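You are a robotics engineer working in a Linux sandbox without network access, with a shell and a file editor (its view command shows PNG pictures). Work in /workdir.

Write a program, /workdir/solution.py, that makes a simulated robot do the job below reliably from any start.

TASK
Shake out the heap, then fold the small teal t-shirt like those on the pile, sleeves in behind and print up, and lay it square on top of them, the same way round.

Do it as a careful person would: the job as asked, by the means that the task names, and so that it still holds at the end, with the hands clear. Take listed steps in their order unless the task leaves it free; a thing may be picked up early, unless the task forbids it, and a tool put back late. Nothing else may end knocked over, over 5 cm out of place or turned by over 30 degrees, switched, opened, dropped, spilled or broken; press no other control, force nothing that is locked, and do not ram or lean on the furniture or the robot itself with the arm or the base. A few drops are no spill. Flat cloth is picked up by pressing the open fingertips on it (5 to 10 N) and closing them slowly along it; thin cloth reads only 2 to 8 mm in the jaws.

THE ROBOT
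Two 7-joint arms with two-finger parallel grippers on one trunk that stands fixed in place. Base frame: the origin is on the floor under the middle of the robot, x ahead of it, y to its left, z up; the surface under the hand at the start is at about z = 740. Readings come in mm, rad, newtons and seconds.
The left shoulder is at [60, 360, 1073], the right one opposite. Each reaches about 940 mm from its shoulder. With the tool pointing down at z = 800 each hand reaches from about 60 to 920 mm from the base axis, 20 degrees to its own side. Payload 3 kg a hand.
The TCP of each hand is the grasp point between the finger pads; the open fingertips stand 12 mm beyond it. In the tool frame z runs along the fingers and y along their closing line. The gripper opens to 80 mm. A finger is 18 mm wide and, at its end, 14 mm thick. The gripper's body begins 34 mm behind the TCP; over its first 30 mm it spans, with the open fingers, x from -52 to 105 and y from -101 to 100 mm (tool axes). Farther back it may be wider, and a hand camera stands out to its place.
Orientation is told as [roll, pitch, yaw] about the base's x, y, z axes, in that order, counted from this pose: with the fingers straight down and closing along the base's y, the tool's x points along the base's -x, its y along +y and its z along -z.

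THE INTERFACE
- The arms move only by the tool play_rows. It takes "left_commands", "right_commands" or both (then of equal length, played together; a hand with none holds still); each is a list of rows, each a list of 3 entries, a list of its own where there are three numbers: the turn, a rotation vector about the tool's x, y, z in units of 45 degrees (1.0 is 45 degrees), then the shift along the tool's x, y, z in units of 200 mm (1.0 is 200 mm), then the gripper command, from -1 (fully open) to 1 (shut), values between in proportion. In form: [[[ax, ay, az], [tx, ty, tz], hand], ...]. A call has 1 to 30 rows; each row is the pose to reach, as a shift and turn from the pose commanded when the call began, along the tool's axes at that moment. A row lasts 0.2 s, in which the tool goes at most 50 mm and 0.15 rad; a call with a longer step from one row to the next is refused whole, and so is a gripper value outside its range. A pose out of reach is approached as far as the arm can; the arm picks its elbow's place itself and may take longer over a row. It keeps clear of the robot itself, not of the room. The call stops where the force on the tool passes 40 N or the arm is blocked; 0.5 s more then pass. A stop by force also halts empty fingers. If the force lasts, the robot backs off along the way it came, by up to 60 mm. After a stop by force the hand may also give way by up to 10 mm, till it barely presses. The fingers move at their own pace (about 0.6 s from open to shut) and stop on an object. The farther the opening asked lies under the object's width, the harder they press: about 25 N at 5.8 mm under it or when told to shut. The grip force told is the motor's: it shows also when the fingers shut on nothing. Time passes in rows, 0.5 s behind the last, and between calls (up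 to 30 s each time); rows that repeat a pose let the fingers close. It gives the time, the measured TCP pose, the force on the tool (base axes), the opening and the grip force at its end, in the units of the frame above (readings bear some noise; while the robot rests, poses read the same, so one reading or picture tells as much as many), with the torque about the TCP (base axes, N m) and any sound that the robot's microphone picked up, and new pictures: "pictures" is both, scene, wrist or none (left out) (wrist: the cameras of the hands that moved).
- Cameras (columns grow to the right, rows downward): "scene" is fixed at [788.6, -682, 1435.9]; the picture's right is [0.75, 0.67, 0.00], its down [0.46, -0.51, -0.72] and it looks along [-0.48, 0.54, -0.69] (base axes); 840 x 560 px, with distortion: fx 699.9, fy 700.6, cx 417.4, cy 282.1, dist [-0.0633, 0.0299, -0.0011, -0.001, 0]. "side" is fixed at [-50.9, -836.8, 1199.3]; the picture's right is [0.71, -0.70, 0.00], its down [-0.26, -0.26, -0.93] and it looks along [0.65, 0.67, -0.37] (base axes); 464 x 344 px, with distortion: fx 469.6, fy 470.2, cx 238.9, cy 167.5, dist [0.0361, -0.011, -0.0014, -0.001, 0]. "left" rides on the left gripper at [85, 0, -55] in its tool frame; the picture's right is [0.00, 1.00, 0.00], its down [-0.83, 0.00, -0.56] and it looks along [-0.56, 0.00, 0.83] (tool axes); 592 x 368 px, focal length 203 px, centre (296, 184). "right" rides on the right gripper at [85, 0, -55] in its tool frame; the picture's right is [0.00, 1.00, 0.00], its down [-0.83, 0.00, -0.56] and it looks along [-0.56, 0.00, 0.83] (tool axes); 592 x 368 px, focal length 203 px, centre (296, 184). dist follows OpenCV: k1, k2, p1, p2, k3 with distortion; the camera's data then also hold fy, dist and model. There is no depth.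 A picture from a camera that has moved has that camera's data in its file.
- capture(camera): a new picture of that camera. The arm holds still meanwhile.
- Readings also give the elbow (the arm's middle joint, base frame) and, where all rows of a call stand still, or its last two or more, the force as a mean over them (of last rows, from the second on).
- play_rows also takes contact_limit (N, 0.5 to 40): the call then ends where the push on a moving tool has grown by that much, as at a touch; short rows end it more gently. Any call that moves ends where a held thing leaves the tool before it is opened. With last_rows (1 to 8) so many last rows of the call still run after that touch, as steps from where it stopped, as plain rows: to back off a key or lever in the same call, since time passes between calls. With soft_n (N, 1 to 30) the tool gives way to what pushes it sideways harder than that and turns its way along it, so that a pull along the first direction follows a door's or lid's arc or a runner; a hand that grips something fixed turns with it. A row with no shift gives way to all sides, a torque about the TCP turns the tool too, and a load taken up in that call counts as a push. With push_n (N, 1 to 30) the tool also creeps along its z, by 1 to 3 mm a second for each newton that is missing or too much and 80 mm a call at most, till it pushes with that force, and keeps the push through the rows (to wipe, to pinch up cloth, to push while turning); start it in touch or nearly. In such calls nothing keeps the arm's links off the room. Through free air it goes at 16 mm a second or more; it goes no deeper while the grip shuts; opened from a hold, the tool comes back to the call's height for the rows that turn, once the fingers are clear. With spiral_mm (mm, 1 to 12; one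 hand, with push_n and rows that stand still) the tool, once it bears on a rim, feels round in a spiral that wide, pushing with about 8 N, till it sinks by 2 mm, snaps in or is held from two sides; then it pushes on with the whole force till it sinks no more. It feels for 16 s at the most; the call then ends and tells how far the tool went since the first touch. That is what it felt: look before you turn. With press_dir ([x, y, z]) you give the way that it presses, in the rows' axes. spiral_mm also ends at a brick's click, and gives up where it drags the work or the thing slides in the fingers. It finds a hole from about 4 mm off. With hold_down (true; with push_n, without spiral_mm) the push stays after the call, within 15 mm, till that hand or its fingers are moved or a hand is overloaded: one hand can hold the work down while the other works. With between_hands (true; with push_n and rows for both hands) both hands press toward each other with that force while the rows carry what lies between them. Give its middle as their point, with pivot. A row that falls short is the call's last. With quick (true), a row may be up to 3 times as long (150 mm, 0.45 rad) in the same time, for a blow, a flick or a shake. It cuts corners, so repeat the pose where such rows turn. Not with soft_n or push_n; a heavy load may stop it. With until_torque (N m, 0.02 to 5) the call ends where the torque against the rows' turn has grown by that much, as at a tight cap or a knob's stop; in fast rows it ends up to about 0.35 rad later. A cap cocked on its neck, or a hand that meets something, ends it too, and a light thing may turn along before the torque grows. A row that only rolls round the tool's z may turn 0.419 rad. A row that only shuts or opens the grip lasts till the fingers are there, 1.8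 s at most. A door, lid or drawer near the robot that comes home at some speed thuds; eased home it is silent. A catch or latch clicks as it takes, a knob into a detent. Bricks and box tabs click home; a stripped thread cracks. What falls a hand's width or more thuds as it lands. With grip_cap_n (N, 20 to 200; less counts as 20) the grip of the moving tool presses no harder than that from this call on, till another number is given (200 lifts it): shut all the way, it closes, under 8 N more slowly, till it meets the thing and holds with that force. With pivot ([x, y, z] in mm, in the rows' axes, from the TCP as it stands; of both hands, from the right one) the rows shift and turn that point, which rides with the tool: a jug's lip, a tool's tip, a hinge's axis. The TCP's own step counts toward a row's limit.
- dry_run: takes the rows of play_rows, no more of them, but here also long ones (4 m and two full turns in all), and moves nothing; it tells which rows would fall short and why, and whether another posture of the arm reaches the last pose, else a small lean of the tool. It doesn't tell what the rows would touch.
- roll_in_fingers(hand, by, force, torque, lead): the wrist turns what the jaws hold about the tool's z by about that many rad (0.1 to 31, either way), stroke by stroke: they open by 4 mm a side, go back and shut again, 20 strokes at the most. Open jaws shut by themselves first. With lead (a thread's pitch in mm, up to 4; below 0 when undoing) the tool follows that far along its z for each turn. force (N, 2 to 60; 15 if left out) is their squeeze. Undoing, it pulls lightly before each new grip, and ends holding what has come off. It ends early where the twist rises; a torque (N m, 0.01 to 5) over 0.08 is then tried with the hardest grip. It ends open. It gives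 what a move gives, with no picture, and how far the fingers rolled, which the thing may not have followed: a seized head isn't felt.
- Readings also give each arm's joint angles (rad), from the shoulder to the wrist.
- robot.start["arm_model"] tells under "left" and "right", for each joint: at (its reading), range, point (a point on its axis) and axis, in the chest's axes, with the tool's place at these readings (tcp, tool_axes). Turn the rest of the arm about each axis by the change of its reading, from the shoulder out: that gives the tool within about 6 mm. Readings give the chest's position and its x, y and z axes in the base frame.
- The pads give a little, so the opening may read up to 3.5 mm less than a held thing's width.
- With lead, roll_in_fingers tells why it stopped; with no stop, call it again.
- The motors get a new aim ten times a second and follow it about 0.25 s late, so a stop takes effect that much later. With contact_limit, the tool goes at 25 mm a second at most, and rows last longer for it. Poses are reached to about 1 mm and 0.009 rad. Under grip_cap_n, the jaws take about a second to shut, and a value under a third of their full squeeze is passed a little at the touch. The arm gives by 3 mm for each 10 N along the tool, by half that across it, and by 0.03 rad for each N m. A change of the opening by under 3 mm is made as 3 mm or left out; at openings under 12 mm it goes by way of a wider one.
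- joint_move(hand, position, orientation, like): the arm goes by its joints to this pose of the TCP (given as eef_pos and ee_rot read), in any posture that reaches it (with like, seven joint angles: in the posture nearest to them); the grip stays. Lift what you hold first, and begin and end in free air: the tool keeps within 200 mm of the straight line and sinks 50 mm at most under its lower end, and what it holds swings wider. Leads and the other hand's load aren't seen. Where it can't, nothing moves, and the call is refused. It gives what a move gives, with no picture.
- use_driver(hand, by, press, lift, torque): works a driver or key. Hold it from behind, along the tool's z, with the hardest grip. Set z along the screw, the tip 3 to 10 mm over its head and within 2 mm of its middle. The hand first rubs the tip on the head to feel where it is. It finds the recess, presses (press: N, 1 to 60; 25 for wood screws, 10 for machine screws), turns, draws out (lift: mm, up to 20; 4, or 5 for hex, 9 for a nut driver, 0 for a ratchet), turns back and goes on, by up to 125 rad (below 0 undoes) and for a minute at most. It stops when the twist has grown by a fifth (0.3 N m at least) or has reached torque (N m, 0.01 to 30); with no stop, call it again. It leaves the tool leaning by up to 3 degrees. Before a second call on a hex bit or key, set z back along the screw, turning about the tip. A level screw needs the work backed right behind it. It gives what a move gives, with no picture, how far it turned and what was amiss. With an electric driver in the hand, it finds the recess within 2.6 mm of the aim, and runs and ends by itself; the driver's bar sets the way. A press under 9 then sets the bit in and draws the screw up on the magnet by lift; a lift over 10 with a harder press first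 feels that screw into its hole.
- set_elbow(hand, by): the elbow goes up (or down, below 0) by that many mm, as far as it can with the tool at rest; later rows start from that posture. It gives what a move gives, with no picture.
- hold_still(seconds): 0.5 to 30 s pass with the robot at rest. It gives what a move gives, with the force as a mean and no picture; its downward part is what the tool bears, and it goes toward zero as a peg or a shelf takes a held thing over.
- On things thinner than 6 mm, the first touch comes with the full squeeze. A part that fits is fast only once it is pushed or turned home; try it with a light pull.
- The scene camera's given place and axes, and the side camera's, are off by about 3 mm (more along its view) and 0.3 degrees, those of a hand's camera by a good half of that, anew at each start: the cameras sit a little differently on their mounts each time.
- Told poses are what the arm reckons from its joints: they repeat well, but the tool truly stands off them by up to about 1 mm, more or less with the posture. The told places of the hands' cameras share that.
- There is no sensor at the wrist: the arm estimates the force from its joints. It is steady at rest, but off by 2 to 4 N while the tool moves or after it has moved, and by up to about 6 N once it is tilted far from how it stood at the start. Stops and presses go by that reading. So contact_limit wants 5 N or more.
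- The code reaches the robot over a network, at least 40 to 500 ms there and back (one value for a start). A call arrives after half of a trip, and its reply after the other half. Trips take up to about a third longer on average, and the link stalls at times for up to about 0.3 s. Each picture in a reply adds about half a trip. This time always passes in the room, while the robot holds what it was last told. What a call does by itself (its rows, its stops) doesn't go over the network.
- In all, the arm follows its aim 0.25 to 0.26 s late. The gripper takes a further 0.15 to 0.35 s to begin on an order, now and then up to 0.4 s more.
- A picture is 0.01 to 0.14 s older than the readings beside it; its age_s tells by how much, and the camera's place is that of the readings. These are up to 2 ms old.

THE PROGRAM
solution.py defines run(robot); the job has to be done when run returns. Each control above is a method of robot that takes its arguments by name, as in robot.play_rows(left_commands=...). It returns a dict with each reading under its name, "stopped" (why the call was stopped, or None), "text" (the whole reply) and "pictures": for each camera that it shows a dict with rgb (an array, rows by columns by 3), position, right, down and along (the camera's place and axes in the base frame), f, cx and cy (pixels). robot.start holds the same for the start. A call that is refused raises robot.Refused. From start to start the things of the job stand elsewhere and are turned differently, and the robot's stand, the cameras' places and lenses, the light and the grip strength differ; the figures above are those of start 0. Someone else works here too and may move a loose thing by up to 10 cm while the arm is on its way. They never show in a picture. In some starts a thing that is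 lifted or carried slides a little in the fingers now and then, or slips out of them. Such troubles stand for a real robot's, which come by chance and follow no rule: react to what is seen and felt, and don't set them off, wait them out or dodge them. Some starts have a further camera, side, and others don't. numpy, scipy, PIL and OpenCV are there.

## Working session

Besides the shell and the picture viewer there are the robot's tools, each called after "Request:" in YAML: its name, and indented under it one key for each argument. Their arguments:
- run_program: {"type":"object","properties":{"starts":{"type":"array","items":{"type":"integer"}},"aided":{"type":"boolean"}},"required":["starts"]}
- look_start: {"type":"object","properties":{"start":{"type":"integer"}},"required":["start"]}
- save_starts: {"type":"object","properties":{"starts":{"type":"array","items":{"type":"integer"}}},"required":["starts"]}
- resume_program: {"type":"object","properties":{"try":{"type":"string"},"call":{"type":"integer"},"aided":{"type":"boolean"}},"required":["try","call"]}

Start 0 reads:
t: 0.0
left_eef_pos: [484.5, -8.9, 1075.0]
left_ee_rot: [0.0, 0.0, -0.002]
left_contact_force: [0.0, 0.0, 0.0]
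left_torque: [0.0, 0.0, 0.0]
left_gripper_width: 80.1
left_gripper_force: 0.1
left_joint angles: [0.585, 0.042, 0.131, 2.007, -0.005, 1.093, 0.717]
left_elbow: [133.1, 298.8, 1385.0]
right_eef_pos: [454.0, -528.5, 1058.2]
right_ee_rot: [-0.002, 0.0, 0.005]
right_contact_force: [0.0, 0.0, 0.0]
right_torque: [0.0, 0.0, 0.0]
right_gripper_width: 80.1
right_gripper_force: 0.1
right_joint angles: [-0.401, -0.346, -0.002, 2.473, -0.003, 1.012, -0.407]
right_elbow: [33.1, -348.9, 1398.0]
chest position: [0.1, 0.1, 1072.9]
chest axes: [[1.0, 0.0004, 0.0], [-0.0004, 1.0, 0.0], [0.0, 0.0, 1.0]]
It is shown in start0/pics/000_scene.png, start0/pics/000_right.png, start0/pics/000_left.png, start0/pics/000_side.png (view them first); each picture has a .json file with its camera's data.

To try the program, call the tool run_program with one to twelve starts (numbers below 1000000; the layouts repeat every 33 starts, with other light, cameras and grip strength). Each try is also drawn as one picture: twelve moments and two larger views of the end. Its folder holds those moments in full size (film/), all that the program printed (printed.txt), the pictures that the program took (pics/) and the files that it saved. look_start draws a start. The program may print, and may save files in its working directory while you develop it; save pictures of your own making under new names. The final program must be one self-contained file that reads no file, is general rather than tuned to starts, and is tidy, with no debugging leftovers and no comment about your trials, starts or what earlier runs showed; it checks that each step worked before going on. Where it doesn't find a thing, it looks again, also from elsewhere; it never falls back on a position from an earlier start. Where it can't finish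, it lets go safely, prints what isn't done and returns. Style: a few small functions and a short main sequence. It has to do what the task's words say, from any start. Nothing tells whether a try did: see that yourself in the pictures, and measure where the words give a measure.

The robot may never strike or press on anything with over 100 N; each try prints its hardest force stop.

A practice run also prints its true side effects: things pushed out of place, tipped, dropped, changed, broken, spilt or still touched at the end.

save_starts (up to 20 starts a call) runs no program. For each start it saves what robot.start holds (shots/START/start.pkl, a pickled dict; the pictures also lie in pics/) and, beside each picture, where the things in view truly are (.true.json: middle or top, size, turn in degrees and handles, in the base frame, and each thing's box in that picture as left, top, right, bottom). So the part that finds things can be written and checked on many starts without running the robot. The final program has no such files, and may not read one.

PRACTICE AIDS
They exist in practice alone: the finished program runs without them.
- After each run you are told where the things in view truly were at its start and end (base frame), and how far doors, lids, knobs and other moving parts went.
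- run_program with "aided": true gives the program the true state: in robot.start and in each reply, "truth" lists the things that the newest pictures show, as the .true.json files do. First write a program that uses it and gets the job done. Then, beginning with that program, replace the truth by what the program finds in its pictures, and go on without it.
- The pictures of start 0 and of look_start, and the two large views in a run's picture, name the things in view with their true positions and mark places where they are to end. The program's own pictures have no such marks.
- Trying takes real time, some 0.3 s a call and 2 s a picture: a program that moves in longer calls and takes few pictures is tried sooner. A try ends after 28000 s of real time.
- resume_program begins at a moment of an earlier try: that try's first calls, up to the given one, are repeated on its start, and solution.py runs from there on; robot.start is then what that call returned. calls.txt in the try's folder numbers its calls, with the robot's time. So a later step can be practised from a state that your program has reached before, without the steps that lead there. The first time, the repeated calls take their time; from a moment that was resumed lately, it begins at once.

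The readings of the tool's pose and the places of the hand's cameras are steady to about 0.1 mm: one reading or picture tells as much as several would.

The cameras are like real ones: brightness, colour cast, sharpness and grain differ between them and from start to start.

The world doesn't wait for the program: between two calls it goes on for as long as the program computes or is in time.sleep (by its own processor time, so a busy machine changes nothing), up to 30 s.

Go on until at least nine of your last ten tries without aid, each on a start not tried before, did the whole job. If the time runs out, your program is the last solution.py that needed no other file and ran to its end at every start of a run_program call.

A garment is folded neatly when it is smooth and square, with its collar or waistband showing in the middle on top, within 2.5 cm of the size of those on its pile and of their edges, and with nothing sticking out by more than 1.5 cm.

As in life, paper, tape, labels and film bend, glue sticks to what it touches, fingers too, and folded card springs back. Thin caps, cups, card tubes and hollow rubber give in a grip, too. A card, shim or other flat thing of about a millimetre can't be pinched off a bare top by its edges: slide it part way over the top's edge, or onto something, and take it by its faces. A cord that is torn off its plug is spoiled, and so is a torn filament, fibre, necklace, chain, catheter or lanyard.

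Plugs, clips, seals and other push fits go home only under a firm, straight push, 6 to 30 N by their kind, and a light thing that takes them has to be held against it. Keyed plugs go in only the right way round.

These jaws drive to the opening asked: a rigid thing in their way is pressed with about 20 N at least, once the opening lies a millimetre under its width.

```bash
cd /workdir; ls -laR . | head -50; cat start0/pics/*.json; nproc; free -g; python3 -c "import sys; print(sys.version)"; pip list 2>/dev/null
```

```text
.:
total 16
drwxr-xr-x  4 agent agent 4096 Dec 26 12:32 .
drwxr-xr-x 22 root  root  4096 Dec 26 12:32 ..
drwxr-xr-x  2 agent agent 4096 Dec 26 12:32 pics
drwxr-xr-x  3 agent agent 4096 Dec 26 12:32 start0

./pics:
total 8
drwxr-xr-x 2 agent agent 4096 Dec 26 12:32 .
drwxr-xr-x 4 agent agent 4096 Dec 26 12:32 ..

./start0:
total 12
drwxr-xr-x 3 agent agent 4096 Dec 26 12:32 .
drwxr-xr-x 4 agent agent 4096 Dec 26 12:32 ..
drwxr-xr-x 2 agent agent 4096 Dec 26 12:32 pics

./start0/pics:
total 1300
drwxr-xr-x 2 agent agent   4096 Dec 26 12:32 .
drwxr-xr-x 3 agent agent   4096 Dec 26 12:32 ..
-rw-r--r-- 1 agent agent    193 Jan  1  1970 000_left.json
-rw-r--r-- 1 agent agent 229227 Jan  1  1970 000_left.png
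-rw-r--r-- 1 agent agent    193 Jan  1  1970 000_right.json
-rw-r--r-- 1 agent agent 232461 Jan  1  1970 000_right.png
-rw-r--r-- 1 agent agent    275 Jan  1  1970 000_scene.json
-rw-r--r-- 1 agent agent 644896 Jan  1  1970 000_scene.png
-rw-r--r-- 1 agent agent    274 Jan  1  1970 000_side.json
-rw-r--r-- 1 agent agent 195552 Jan  1  1970 000_side.png
{"position": [399.7, -7.8, 1130.1], "right": [0.0005, 1.0, -0.0015], "down": [0.8272, 0.0004, 0.5619], "along": [0.5619, -0.0015, -0.8272], "f": 202.6, "cx": 296.0, "cy": 184.0, "age_s": 0.027}{"position": [368.1, -528.5, 1114.1], "right": [-0.0052, 1.0, -0.0032], "down": [0.827, 0.0061, 0.5621], "along": [0.5621, 0.0002, -0.827], "f": 202.6, "cx": 296.0, "cy": 184.0, "age_s": 0.054}{"position": [788.6, -682.0, 1435.9], "right": [0.7455, 0.6665, 0.0], "down": [0.4596, -0.5141, -0.7242], "along": [-0.4826, 0.5399, -0.6896], "f": 699.9, "cx": 417.4, "cy": 282.1, "fy": 700.6, "dist": [-0.0633, 0.0299, -0.0011, -0.001, 0], "model": "radial", "age_s": 0.045}{"position": [-50.9, -836.8, 1199.3], "right": [0.7148, -0.6993, 0.0], "down": [-0.2566, -0.2623, -0.9303], "along": [0.6505, 0.665, -0.3669], "f": 469.6, "cx": 238.9, "cy": 167.5, "fy": 470.2, "dist": [0.0361, -0.011, -0.0014, -0.001, 0], "model": "radial", "age_s": 0.056}2
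               total        used        free      shared  buff/cache   available
Mem:               3           0           3           0           0           3
Swap:              0           0           0
3.13.15 (main, Aug  5 2026, 12:25:43) [GCC 15.3.0]
```

View /workdir/start0/pics/000_scene.png

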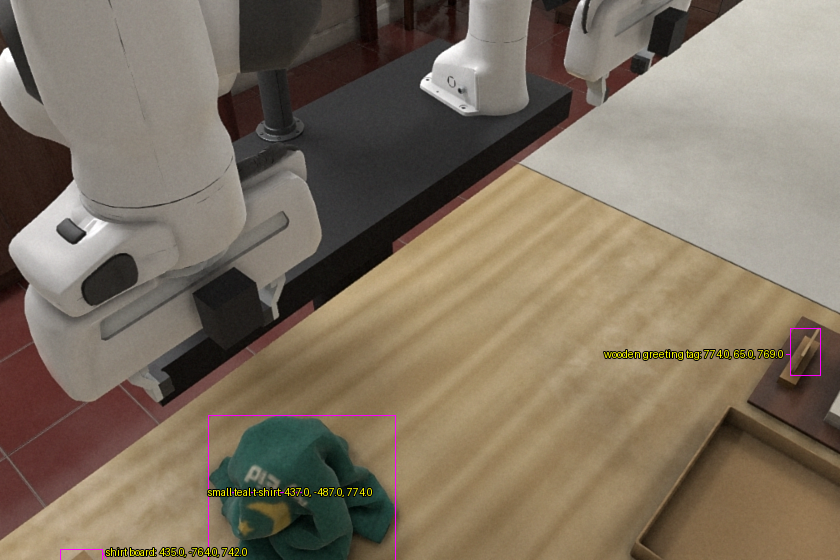

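View /workdir/start0/pics/000_left.png

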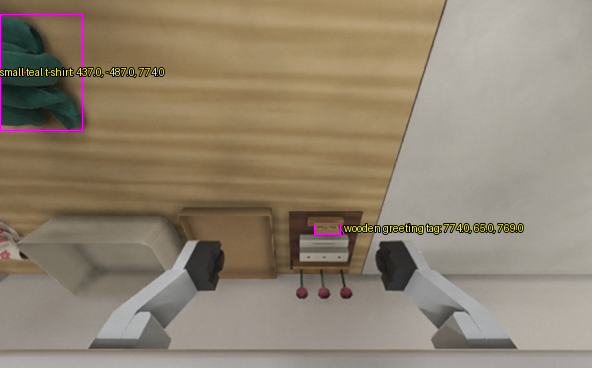

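View /workdir/start0/pics/000_right.png

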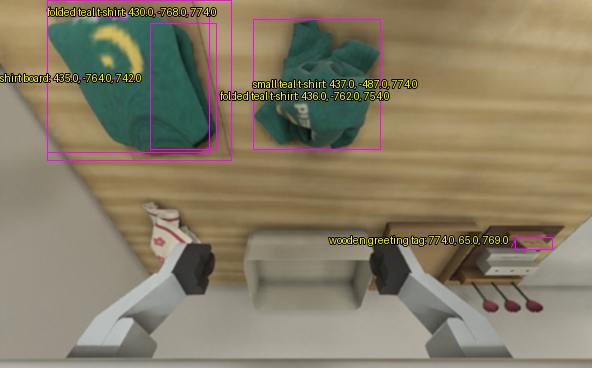

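View /workdir/start0/pics/000_side.png

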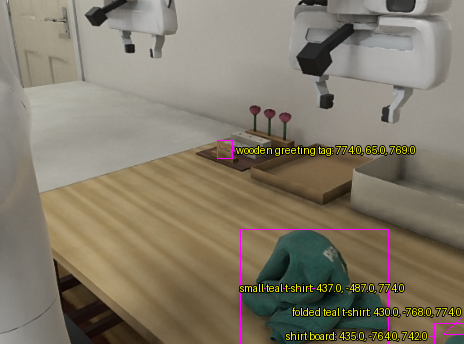

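Request:
save_starts:
  starts: [0,1,2,3,4,5,6,7,8,9,10,11,12,13,14,15,16,17,18,19]

```text
shots/0: start.pkl, pics/000_scene.true.json, pics/000_right.true.json, pics/000_left.true.json, pics/000_side.true.json
shots/1: start.pkl, pics/000_scene.true.json, pics/000_right.true.json, pics/000_left.true.json, pics/000_side.true.json
shots/2: start.pkl, pics/000_scene.true.json, pics/000_right.true.json, pics/000_left.true.json, pics/000_side.true.json
shots/3: start.pkl, pics/000_scene.true.json, pics/000_right.true.json, pics/000_left.true.json, pics/000_side.true.json
shots/4: start.pkl, pics/000_scene.true.json, pics/000_right.true.json, pics/000_left.true.json, pics/000_side.true.json
shots/5: start.pkl, pics/000_scene.true.json, pics/000_right.true.json, pics/000_left.true.json, pics/000_side.true.json
shots/6: start.pkl, pics/000_scene.true.json, pics/000_right.true.json, pics/000_left.true.json, pics/000_side.true.json
shots/7: start.pkl, pics/000_scene.true.json, pics/000_right.true.json, pics/000_left.true.json, pics/000_side.true.json
shots/8: start.pkl, pics/000_scene.true.json, pics/000_right.true.json, pics/000_left.true.json, pics/000_side.true.json
shots/9: start.pkl, pics/000_scene.true.json, pics/000_right.true.json, pics/000_left.true.json, pics/000_side.true.json
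shots/10: start.pkl, pics/000_scene.true.json, pics/000_right.true.json, pics/000_left.true.json, pics/000_side.true.json
shots/11: start.pkl, pics/000_scene.true.json, pics/000_right.true.json, pics/000_left.true.json, pics/000_side.true.json
shots/12: start.pkl, pics/000_scene.true.json, pics/000_right.true.json, pics/000_left.true.json, pics/000_side.true.json
shots/13: start.pkl, pics/000_scene.true.json, pics/000_right.true.json, pics/000_left.true.json, pics/000_side.true.json
shots/14: start.pkl, pics/000_scene.true.json, pics/000_right.true.json, pics/000_left.true.json, pics/000_side.true.json
shots/15: start.pkl, pics/000_scene.true.json, pics/000_right.true.json, pics/000_left.true.json, pics/000_side.true.json
shots/16: start.pkl, pics/000_scene.true.json, pics/000_right.true.json, pics/000_left.true.json, pics/000_side.true.json
shots/17: start.pkl, pics/000_scene.true.json, pics/000_right.true.json, pics/000_left.true.json, pics/000_side.true.json
shots/18: start.pkl, pics/000_scene.true.json, pics/000_right.true.json, pics/000_left.true.json, pics/000_side.true.json
shots/19: start.pkl, pics/000_scene.true.json, pics/000_right.true.json, pics/000_left.true.json, pics/000_side.true.json
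```

```bash
cd /workdir; ls; ls shots shots/0 shots/0/pics; cat shots/0/pics/*.true.json; python3 -c "
import pickle
s=pickle.load(open('shots/0/start.pkl','rb'))
for k,v in s.items():
    if k=='pictures':
        for c,p in v.items(): print(c,{a:(b if a!='rgb' else b.shape) for a,b in p.items()})
    else: print(k,':',v)
"
```

```text
pics
shots
start0
shots:
0
1
10
11
12
13
14
15
16
17
18
19
2
3
4
5
6
7
8
9

shots/0:
pics
start.pkl

shots/0/pics:
000_left.json
000_left.png
000_left.true.json
000_right.json
000_right.png
000_right.true.json
000_scene.json
000_scene.png
000_scene.true.json
000_side.json
000_side.png
000_side.true.json
{"time_s": 0.0, "things": [{"name": "small teal t-shirt", "centre": [437.0, -487.0, 774.0], "corners": [[341.0, -531.0, 743.0], [469.0, -602.0, 748.0], [524.0, -426.0, 749.0], [376.0, -403.0, 755.0]], "top_z": 856.0, "own_corners": [[535.0, -458.0, 743.0], [443.0, -452.0, 741.0], [370.0, -413.0, 744.0], [468.0, -584.0, 741.0]], "lies_open": 0.23, "neck": [341.0, -525.0, 751.0], "box": [0, 14, 82, 130]}, {"name": "folded teal t-shirt", "centre": [430.0, -768.0, 774.0], "size": [180.0, 199.0, 20.0], "yaw": -86.0, "tilt": 0, "foot_top_z": [764.0, 785.0]}, {"name": "folded teal t-shirt", "centre": [436.0, -762.0, 754.0], "size": [180.0, 199.0, 20.0], "yaw": -89.0, "tilt": 0, "foot_top_z": [741.0, 766.0]}, {"name": "shirt board", "centre": [435.0, -764.0, 742.0], "size": [200.0, 240.0, 4.0], "yaw": -88.0, "tilt": 0, "foot_top_z": [740.0, 744.0]}, {"name": "wooden greeting tag", "centre": [774.0, 65.0, 769.0], "size": [60.0, 3.0, 46.0], "yaw": -90.0, "tilt": 0, "foot_top_z": [746.0, 792.0], "box": [314, 223, 340, 234]}]}{"time_s": 0.0, "things": [{"name": "small teal t-shirt", "centre": [437.0, -487.0, 774.0], "corners": [[341.0, -531.0, 743.0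], [469.0, -602.0, 748.0], [524.0, -426.0, 749.0], [376.0, -403.0, 755.0]], "top_z": 856.0, "own_corners": [[535.0, -458.0, 743.0], [443.0, -452.0, 741.0], [370.0, -413.0, 744.0], [468.0, -584.0, 741.0]], "lies_open": 0.23, "neck": [341.0, -525.0, 751.0], "box": [253, 19, 380, 149]}, {"name": "folded teal t-shirt", "centre": [430.0, -768.0, 774.0], "size": [180.0, 199.0, 20.0], "yaw": -86.0, "tilt": 0, "foot_top_z": [764.0, 785.0], "box": [47, 12, 209, 152]}, {"name": "folded teal t-shirt", "centre": [436.0, -762.0, 754.0], "size": [180.0, 199.0, 20.0], "yaw": -89.0, "tilt": 0, "foot_top_z": [741.0, 766.0], "box": [150, 23, 216, 149]}, {"name": "shirt board", "centre": [435.0, -764.0, 742.0], "size": [200.0, 240.0, 4.0], "yaw": -88.0, "tilt": 0, "foot_top_z": [740.0, 744.0], "box": [47, 0, 231, 160]}, {"name": "wooden greeting tag", "centre": [774.0, 65.0, 769.0], "size": [60.0, 3.0, 46.0], "yaw": -90.0, "tilt": 0, "foot_top_z": [746.0, 792.0], "box": [515, 237, 552, 249]}]}{"time_s": 0.0, "things": [{"name": "small teal t-shirt", "centre": [437.0, -487.0, 774.0], "corners": [[341.0, -531.0, 743.0], [469.0, -602.0, 748.0], [524.0, -426.0, 749.0], [376.0, -403.0, 755.0]], "top_z": 856.0, "own_corners": [[535.0, -458.0, 743.0], [443.0, -452.0, 741.0], [370.0, -413.0, 744.0], [468.0, -584.0, 741.0]], "lies_open": 0.23, "neck": [341.0, -525.0, 751.0], "box": [208, 415, 395, 573]}, {"name": "folded teal t-shirt", "centre": [430.0, -768.0, 774.0], "size": [180.0, 199.0, 20.0], "yaw": -86.0, "tilt": 0, "foot_top_z": [764.0, 785.0]}, {"name": "folded teal t-shirt", "centre": [436.0, -762.0, 754.0], "size": [180.0, 199.0, 20.0], "yaw": -89.0, "tilt": 0, "foot_top_z": [741.0, 766.0]}, {"name": "shirt board", "centre": [435.0, -764.0, 742.0], "size": [200.0, 240.0, 4.0], "yaw": -88.0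, "tilt": 0, "foot_top_z": [740.0, 744.0], "box": [60, 549, 102, 570]}, {"name": "wooden greeting tag", "centre": [774.0, 65.0, 769.0], "size": [60.0, 3.0, 46.0], "yaw": -90.0, "tilt": 0, "foot_top_z": [746.0, 792.0], "box": [790, 328, 820, 375]}]}{"time_s": 0.0, "things": [{"name": "small teal t-shirt", "centre": [437.0, -487.0, 774.0], "corners": [[341.0, -531.0, 743.0], [469.0, -602.0, 748.0], [524.0, -426.0, 749.0], [376.0, -403.0, 755.0]], "top_z": 856.0, "own_corners": [[535.0, -458.0, 743.0], [443.0, -452.0, 741.0], [370.0, -413.0, 744.0], [468.0, -584.0, 741.0]], "lies_open": 0.23, "neck": [341.0, -525.0, 751.0], "box": [240, 229, 388, 346]}, {"name": "folded teal t-shirt", "centre": [430.0, -768.0, 774.0], "size": [180.0, 199.0, 20.0], "yaw": -86.0, "tilt": 0, "foot_top_z": [764.0, 785.0], "box": [443, 334, 478, 347]}, {"name": "folded teal t-shirt", "centre": [436.0, -762.0, 754.0], "size": [180.0, 199.0, 20.0], "yaw": -89.0, "tilt": 0, "foot_top_z": [741.0, 766.0]}, {"name": "shirt board", "centre": [435.0, -764.0, 742.0], "size": [200.0, 240.0, 4.0], "yaw": -88.0, "tilt": 0, "foot_top_z": [740.0, 744.0], "box": [434, 323, 478, 347]}, {"name": "wooden greeting tag", "centre": [774.0, 65.0, 769.0], "size": [60.0, 3.0, 46.0], "yaw": -90.0, "tilt": 0, "foot_top_z": [746.0, 792.0], "box": [217, 140, 232, 158]}]}stopped : None
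text : t: 0.0
left_eef_pos: [484.5, -8.9, 1075.0]
left_ee_rot: [0.0, 0.0, -0.002]
left_contact_force: [0.0, 0.0, 0.0]
left_torque: [0.0, 0.0, 0.0]
left_gripper_width: 80.1
left_gripper_force: 0.1
left_joint angles: [0.585, 0.042, 0.131, 2.007, -0.005, 1.093, 0.717]
left_elbow: [133.1, 298.8, 1385.0]
right_eef_pos: [454.0, -528.5, 1058.2]
right_ee_rot: [-0.002, 0.0, 0.005]
right_contact_force: [0.0, 0.0, 0.0]
right_torque: [0.0, 0.0, 0.0]
right_gripper_width: 80.1
right_gripper_force: 0.1
right_joint angles: [-0.401, -0.346, -0.002, 2.473, -0.003, 1.012, -0.407]
right_elbow: [33.1, -348.9, 1398.0]
chest position: [0.1, 0.1, 1072.9]
chest axes: [[1.0, 0.0004, 0.0], [-0.0004, 1.0, 0.0], [0.0, 0.0, 1.0]]
t : 0.0
left_eef_pos : [484.5, -8.9, 1075.0]
left_ee_rot : [0.0, 0.0, -0.002]
left_contact_force : [0.0, 0.0, 0.0]
left_torque : [0.0, 0.0, 0.0]
left_gripper_width : 80.1
left_gripper_force : 0.1
left_joint angles : [0.585, 0.042, 0.131, 2.007, -0.005, 1.093, 0.717]
left_elbow : [133.1, 298.8, 1385.0]
right_eef_pos : [454.0, -528.5, 1058.2]
right_ee_rot : [-0.002, 0.0, 0.005]
right_contact_force : [0.0, 0.0, 0.0]
right_torque : [0.0, 0.0, 0.0]
right_gripper_width : 80.1
right_gripper_force : 0.1
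right_joint angles : [-0.401, -0.346, -0.002, 2.473, -0.003, 1.012, -0.407]
right_elbow : [33.1, -348.9, 1398.0]
chest position : [0.1, 0.1, 1072.9]
chest axes : [[1.0, 0.0004, 0.0], [-0.0004, 1.0, 0.0], [0.0, 0.0, 1.0]]
scene {'position': array([ 788.6, -682. , 1435.9]), 'right': array([0.7455, 0.6665, 0.    ]), 'down': array([ 0.4596, -0.5141, -0.7242]), 'along': array([-0.4826,  0.5399, -0.6896]), 'f': 699.9, 'cx': 417.4, 'cy': 282.1, 'fy': 700.6, 'dist': array([-0.0633,  0.0299, -0.0011, -0.001 ,  0.    ]), 'model': 'radial', 'age_s': 0.045, 'rgb': (560, 840, 3)}
right {'position': array([ 368.1, -528.5, 1114.1]), 'right': array([-0.0052,  1.    , -0.0032]), 'down': array([0.827 , 0.0061, 0.5621]), 'along': array([ 5.621e-01,  2.000e-04, -8.270e-01]), 'f': 202.6, 'cx': 296.0, 'cy': 184.0, 'age_s': 0.054, 'rgb': (368, 592, 3)}
left {'position': array([ 399.7,   -7.8, 1130.1]), 'right': array([ 5.0e-04,  1.0e+00, -1.5e-03]), 'down': array([8.272e-01, 4.000e-04, 5.619e-01]), 'along': array([ 0.5619, -0.0015, -0.8272]), 'f': 202.6, 'cx': 296.0, 'cy': 184.0, 'age_s': 0.027, 'rgb': (368, 592, 3)}
side {'position': array([ -50.9, -836.8, 1199.3]), 'right': array([ 0.7148, -0.6993,  0.    ]), 'down': array([-0.2566, -0.2623, -0.9303]), 'along': array([ 0.6505,  0.665 , -0.3669]), 'f': 469.6, 'cx': 238.9, 'cy': 167.5, 'fy': 470.2, 'dist': array([ 0.0361, -0.011 , -0.0014, -0.001 ,  0.    ]), 'model': 'radial', 'age_s': 0.056, 'rgb': (344, 464, 3)}
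arm_model : {'left': {'at': [0.58521, 0.04154, 0.13177, 2.00783, -0.00576, 1.09205, 0.71803], 'range': [[-2.86234, 2.86234], [-1.72788, 1.72788], [-2.86234, 2.86234], [0.10472, 3.03687], [-2.86234, 2.86234], [-0.57596, 3.12414], [-3.64774, 2.07694]], 'point': [[60.0, 360.0, 0.0], [60.0, 360.0, 0.0], [70.9, 352.7, 315.7], [133.1, 298.6, 312.3], [418.4, 49.2, 208.8], [418.4, 49.2, 208.8], [484.6, -8.8, 101.9]], 'axis': [[0.0, 0.0, -1.0], [0.5523, 0.8336, 0.0], [-0.0346, 0.0229, -0.9991], [0.6569, 0.7539, -0.0055], [-0.6677, 0.5851, 0.4602], [0.659, 0.7522, -0.0003], [-0.0002, 0.0006, 1.0]], 'slides': [False, False, False, False, False, False, False], 'tcp': [484.6, -8.9, 1.9], 'tool_axes': [[-1.0, 0.0015, -0.0002], [0.0015, 1.0, -0.0006], [0.0002, -0.0006, -1.0]]}, 'right': {'at': [-0.40212, -0.34558, -0.00157, 2.474, -0.00279, 1.01194, -0.40666], 'range': [[-2.86234, 2.86234], [-1.72788, 1.72788], [-2.86234, 2.86234], [0.10472, 3.03687], [-2.86234, 2.86234], [-0.57596, 3.12414], [-3.64774, 2.07694]], 'point': [[60.0, -360.0, 0.0], [60.0, -360.0, 0.0], [-38.5, -318.1, 297.3], [32.9, -348.6, 325.3], [372.7, -493.7, 192.1], [372.7, -493.7, 192.1], [453.7, -528.4, 85.2]], 'axis': [[0.0, 0.0, 1.0], [0.3914, 0.9202, 0.0], [-0.3117, 0.1326, 0.9409], [0.3928, 0.9196, 0.0005], [0.7804, -0.333, -0.5292], [0.3914, 0.9202, -0.0018], [0.0005, -0.0022, -1.0]], 'slides': [False, False, False, False, False, False, False], 'tcp': [453.8, -528.6, -14.8], 'tool_axes': [[-1.0, -0.0045, -0.0005], [-0.0045, 1.0, -0.0022], [0.0005, -0.0022, -1.0]]}}
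```

Request:
save_starts:
  starts: [20,21,22,23,24,25,26,27,28,29,30,31,32,33,34,35,36,37,38,39]

```text
shots/20: start.pkl, pics/000_scene.true.json, pics/000_right.true.json, pics/000_left.true.json, pics/000_side.true.json
shots/21: start.pkl, pics/000_scene.true.json, pics/000_right.true.json, pics/000_left.true.json, pics/000_side.true.json
shots/22: start.pkl, pics/000_scene.true.json, pics/000_right.true.json, pics/000_left.true.json, pics/000_side.true.json
shots/23: start.pkl, pics/000_scene.true.json, pics/000_right.true.json, pics/000_left.true.json, pics/000_side.true.json
shots/24: start.pkl, pics/000_scene.true.json, pics/000_right.true.json, pics/000_left.true.json, pics/000_side.true.json
shots/25: start.pkl, pics/000_scene.true.json, pics/000_right.true.json, pics/000_left.true.json, pics/000_side.true.json
shots/26: start.pkl, pics/000_scene.true.json, pics/000_right.true.json, pics/000_left.true.json, pics/000_side.true.json
shots/27: start.pkl, pics/000_scene.true.json, pics/000_right.true.json, pics/000_left.true.json, pics/000_side.true.json
shots/28: start.pkl, pics/000_scene.true.json, pics/000_right.true.json, pics/000_left.true.json, pics/000_side.true.json
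shots/29: start.pkl, pics/000_scene.true.json, pics/000_right.true.json, pics/000_left.true.json, pics/000_side.true.json
shots/30: start.pkl, pics/000_scene.true.json, pics/000_right.true.json, pics/000_left.true.json, pics/000_side.true.json
shots/31: start.pkl, pics/000_scene.true.json, pics/000_right.true.json, pics/000_left.true.json, pics/000_side.true.json
shots/32: start.pkl, pics/000_scene.true.json, pics/000_right.true.json, pics/000_left.true.json, pics/000_side.true.json
shots/33: start.pkl, pics/000_scene.true.json, pics/000_right.true.json, pics/000_left.true.json, pics/000_side.true.json
shots/34: start.pkl, pics/000_scene.true.json, pics/000_right.true.json, pics/000_left.true.json, pics/000_side.true.json
shots/35: start.pkl, pics/000_scene.true.json, pics/000_right.true.json, pics/000_left.true.json, pics/000_side.true.json
shots/36: start.pkl, pics/000_scene.true.json, pics/000_right.true.json, pics/000_left.true.json, pics/000_side.true.json
shots/37: start.pkl, pics/000_scene.true.json, pics/000_right.true.json, pics/000_left.true.json, pics/000_side.true.json
shots/38: start.pkl, pics/000_scene.true.json, pics/000_right.true.json, pics/000_left.true.json, pics/000_side.true.json
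shots/39: start.pkl, pics/000_scene.true.json, pics/000_right.true.json, pics/000_left.true.json, pics/000_side.true.json
```

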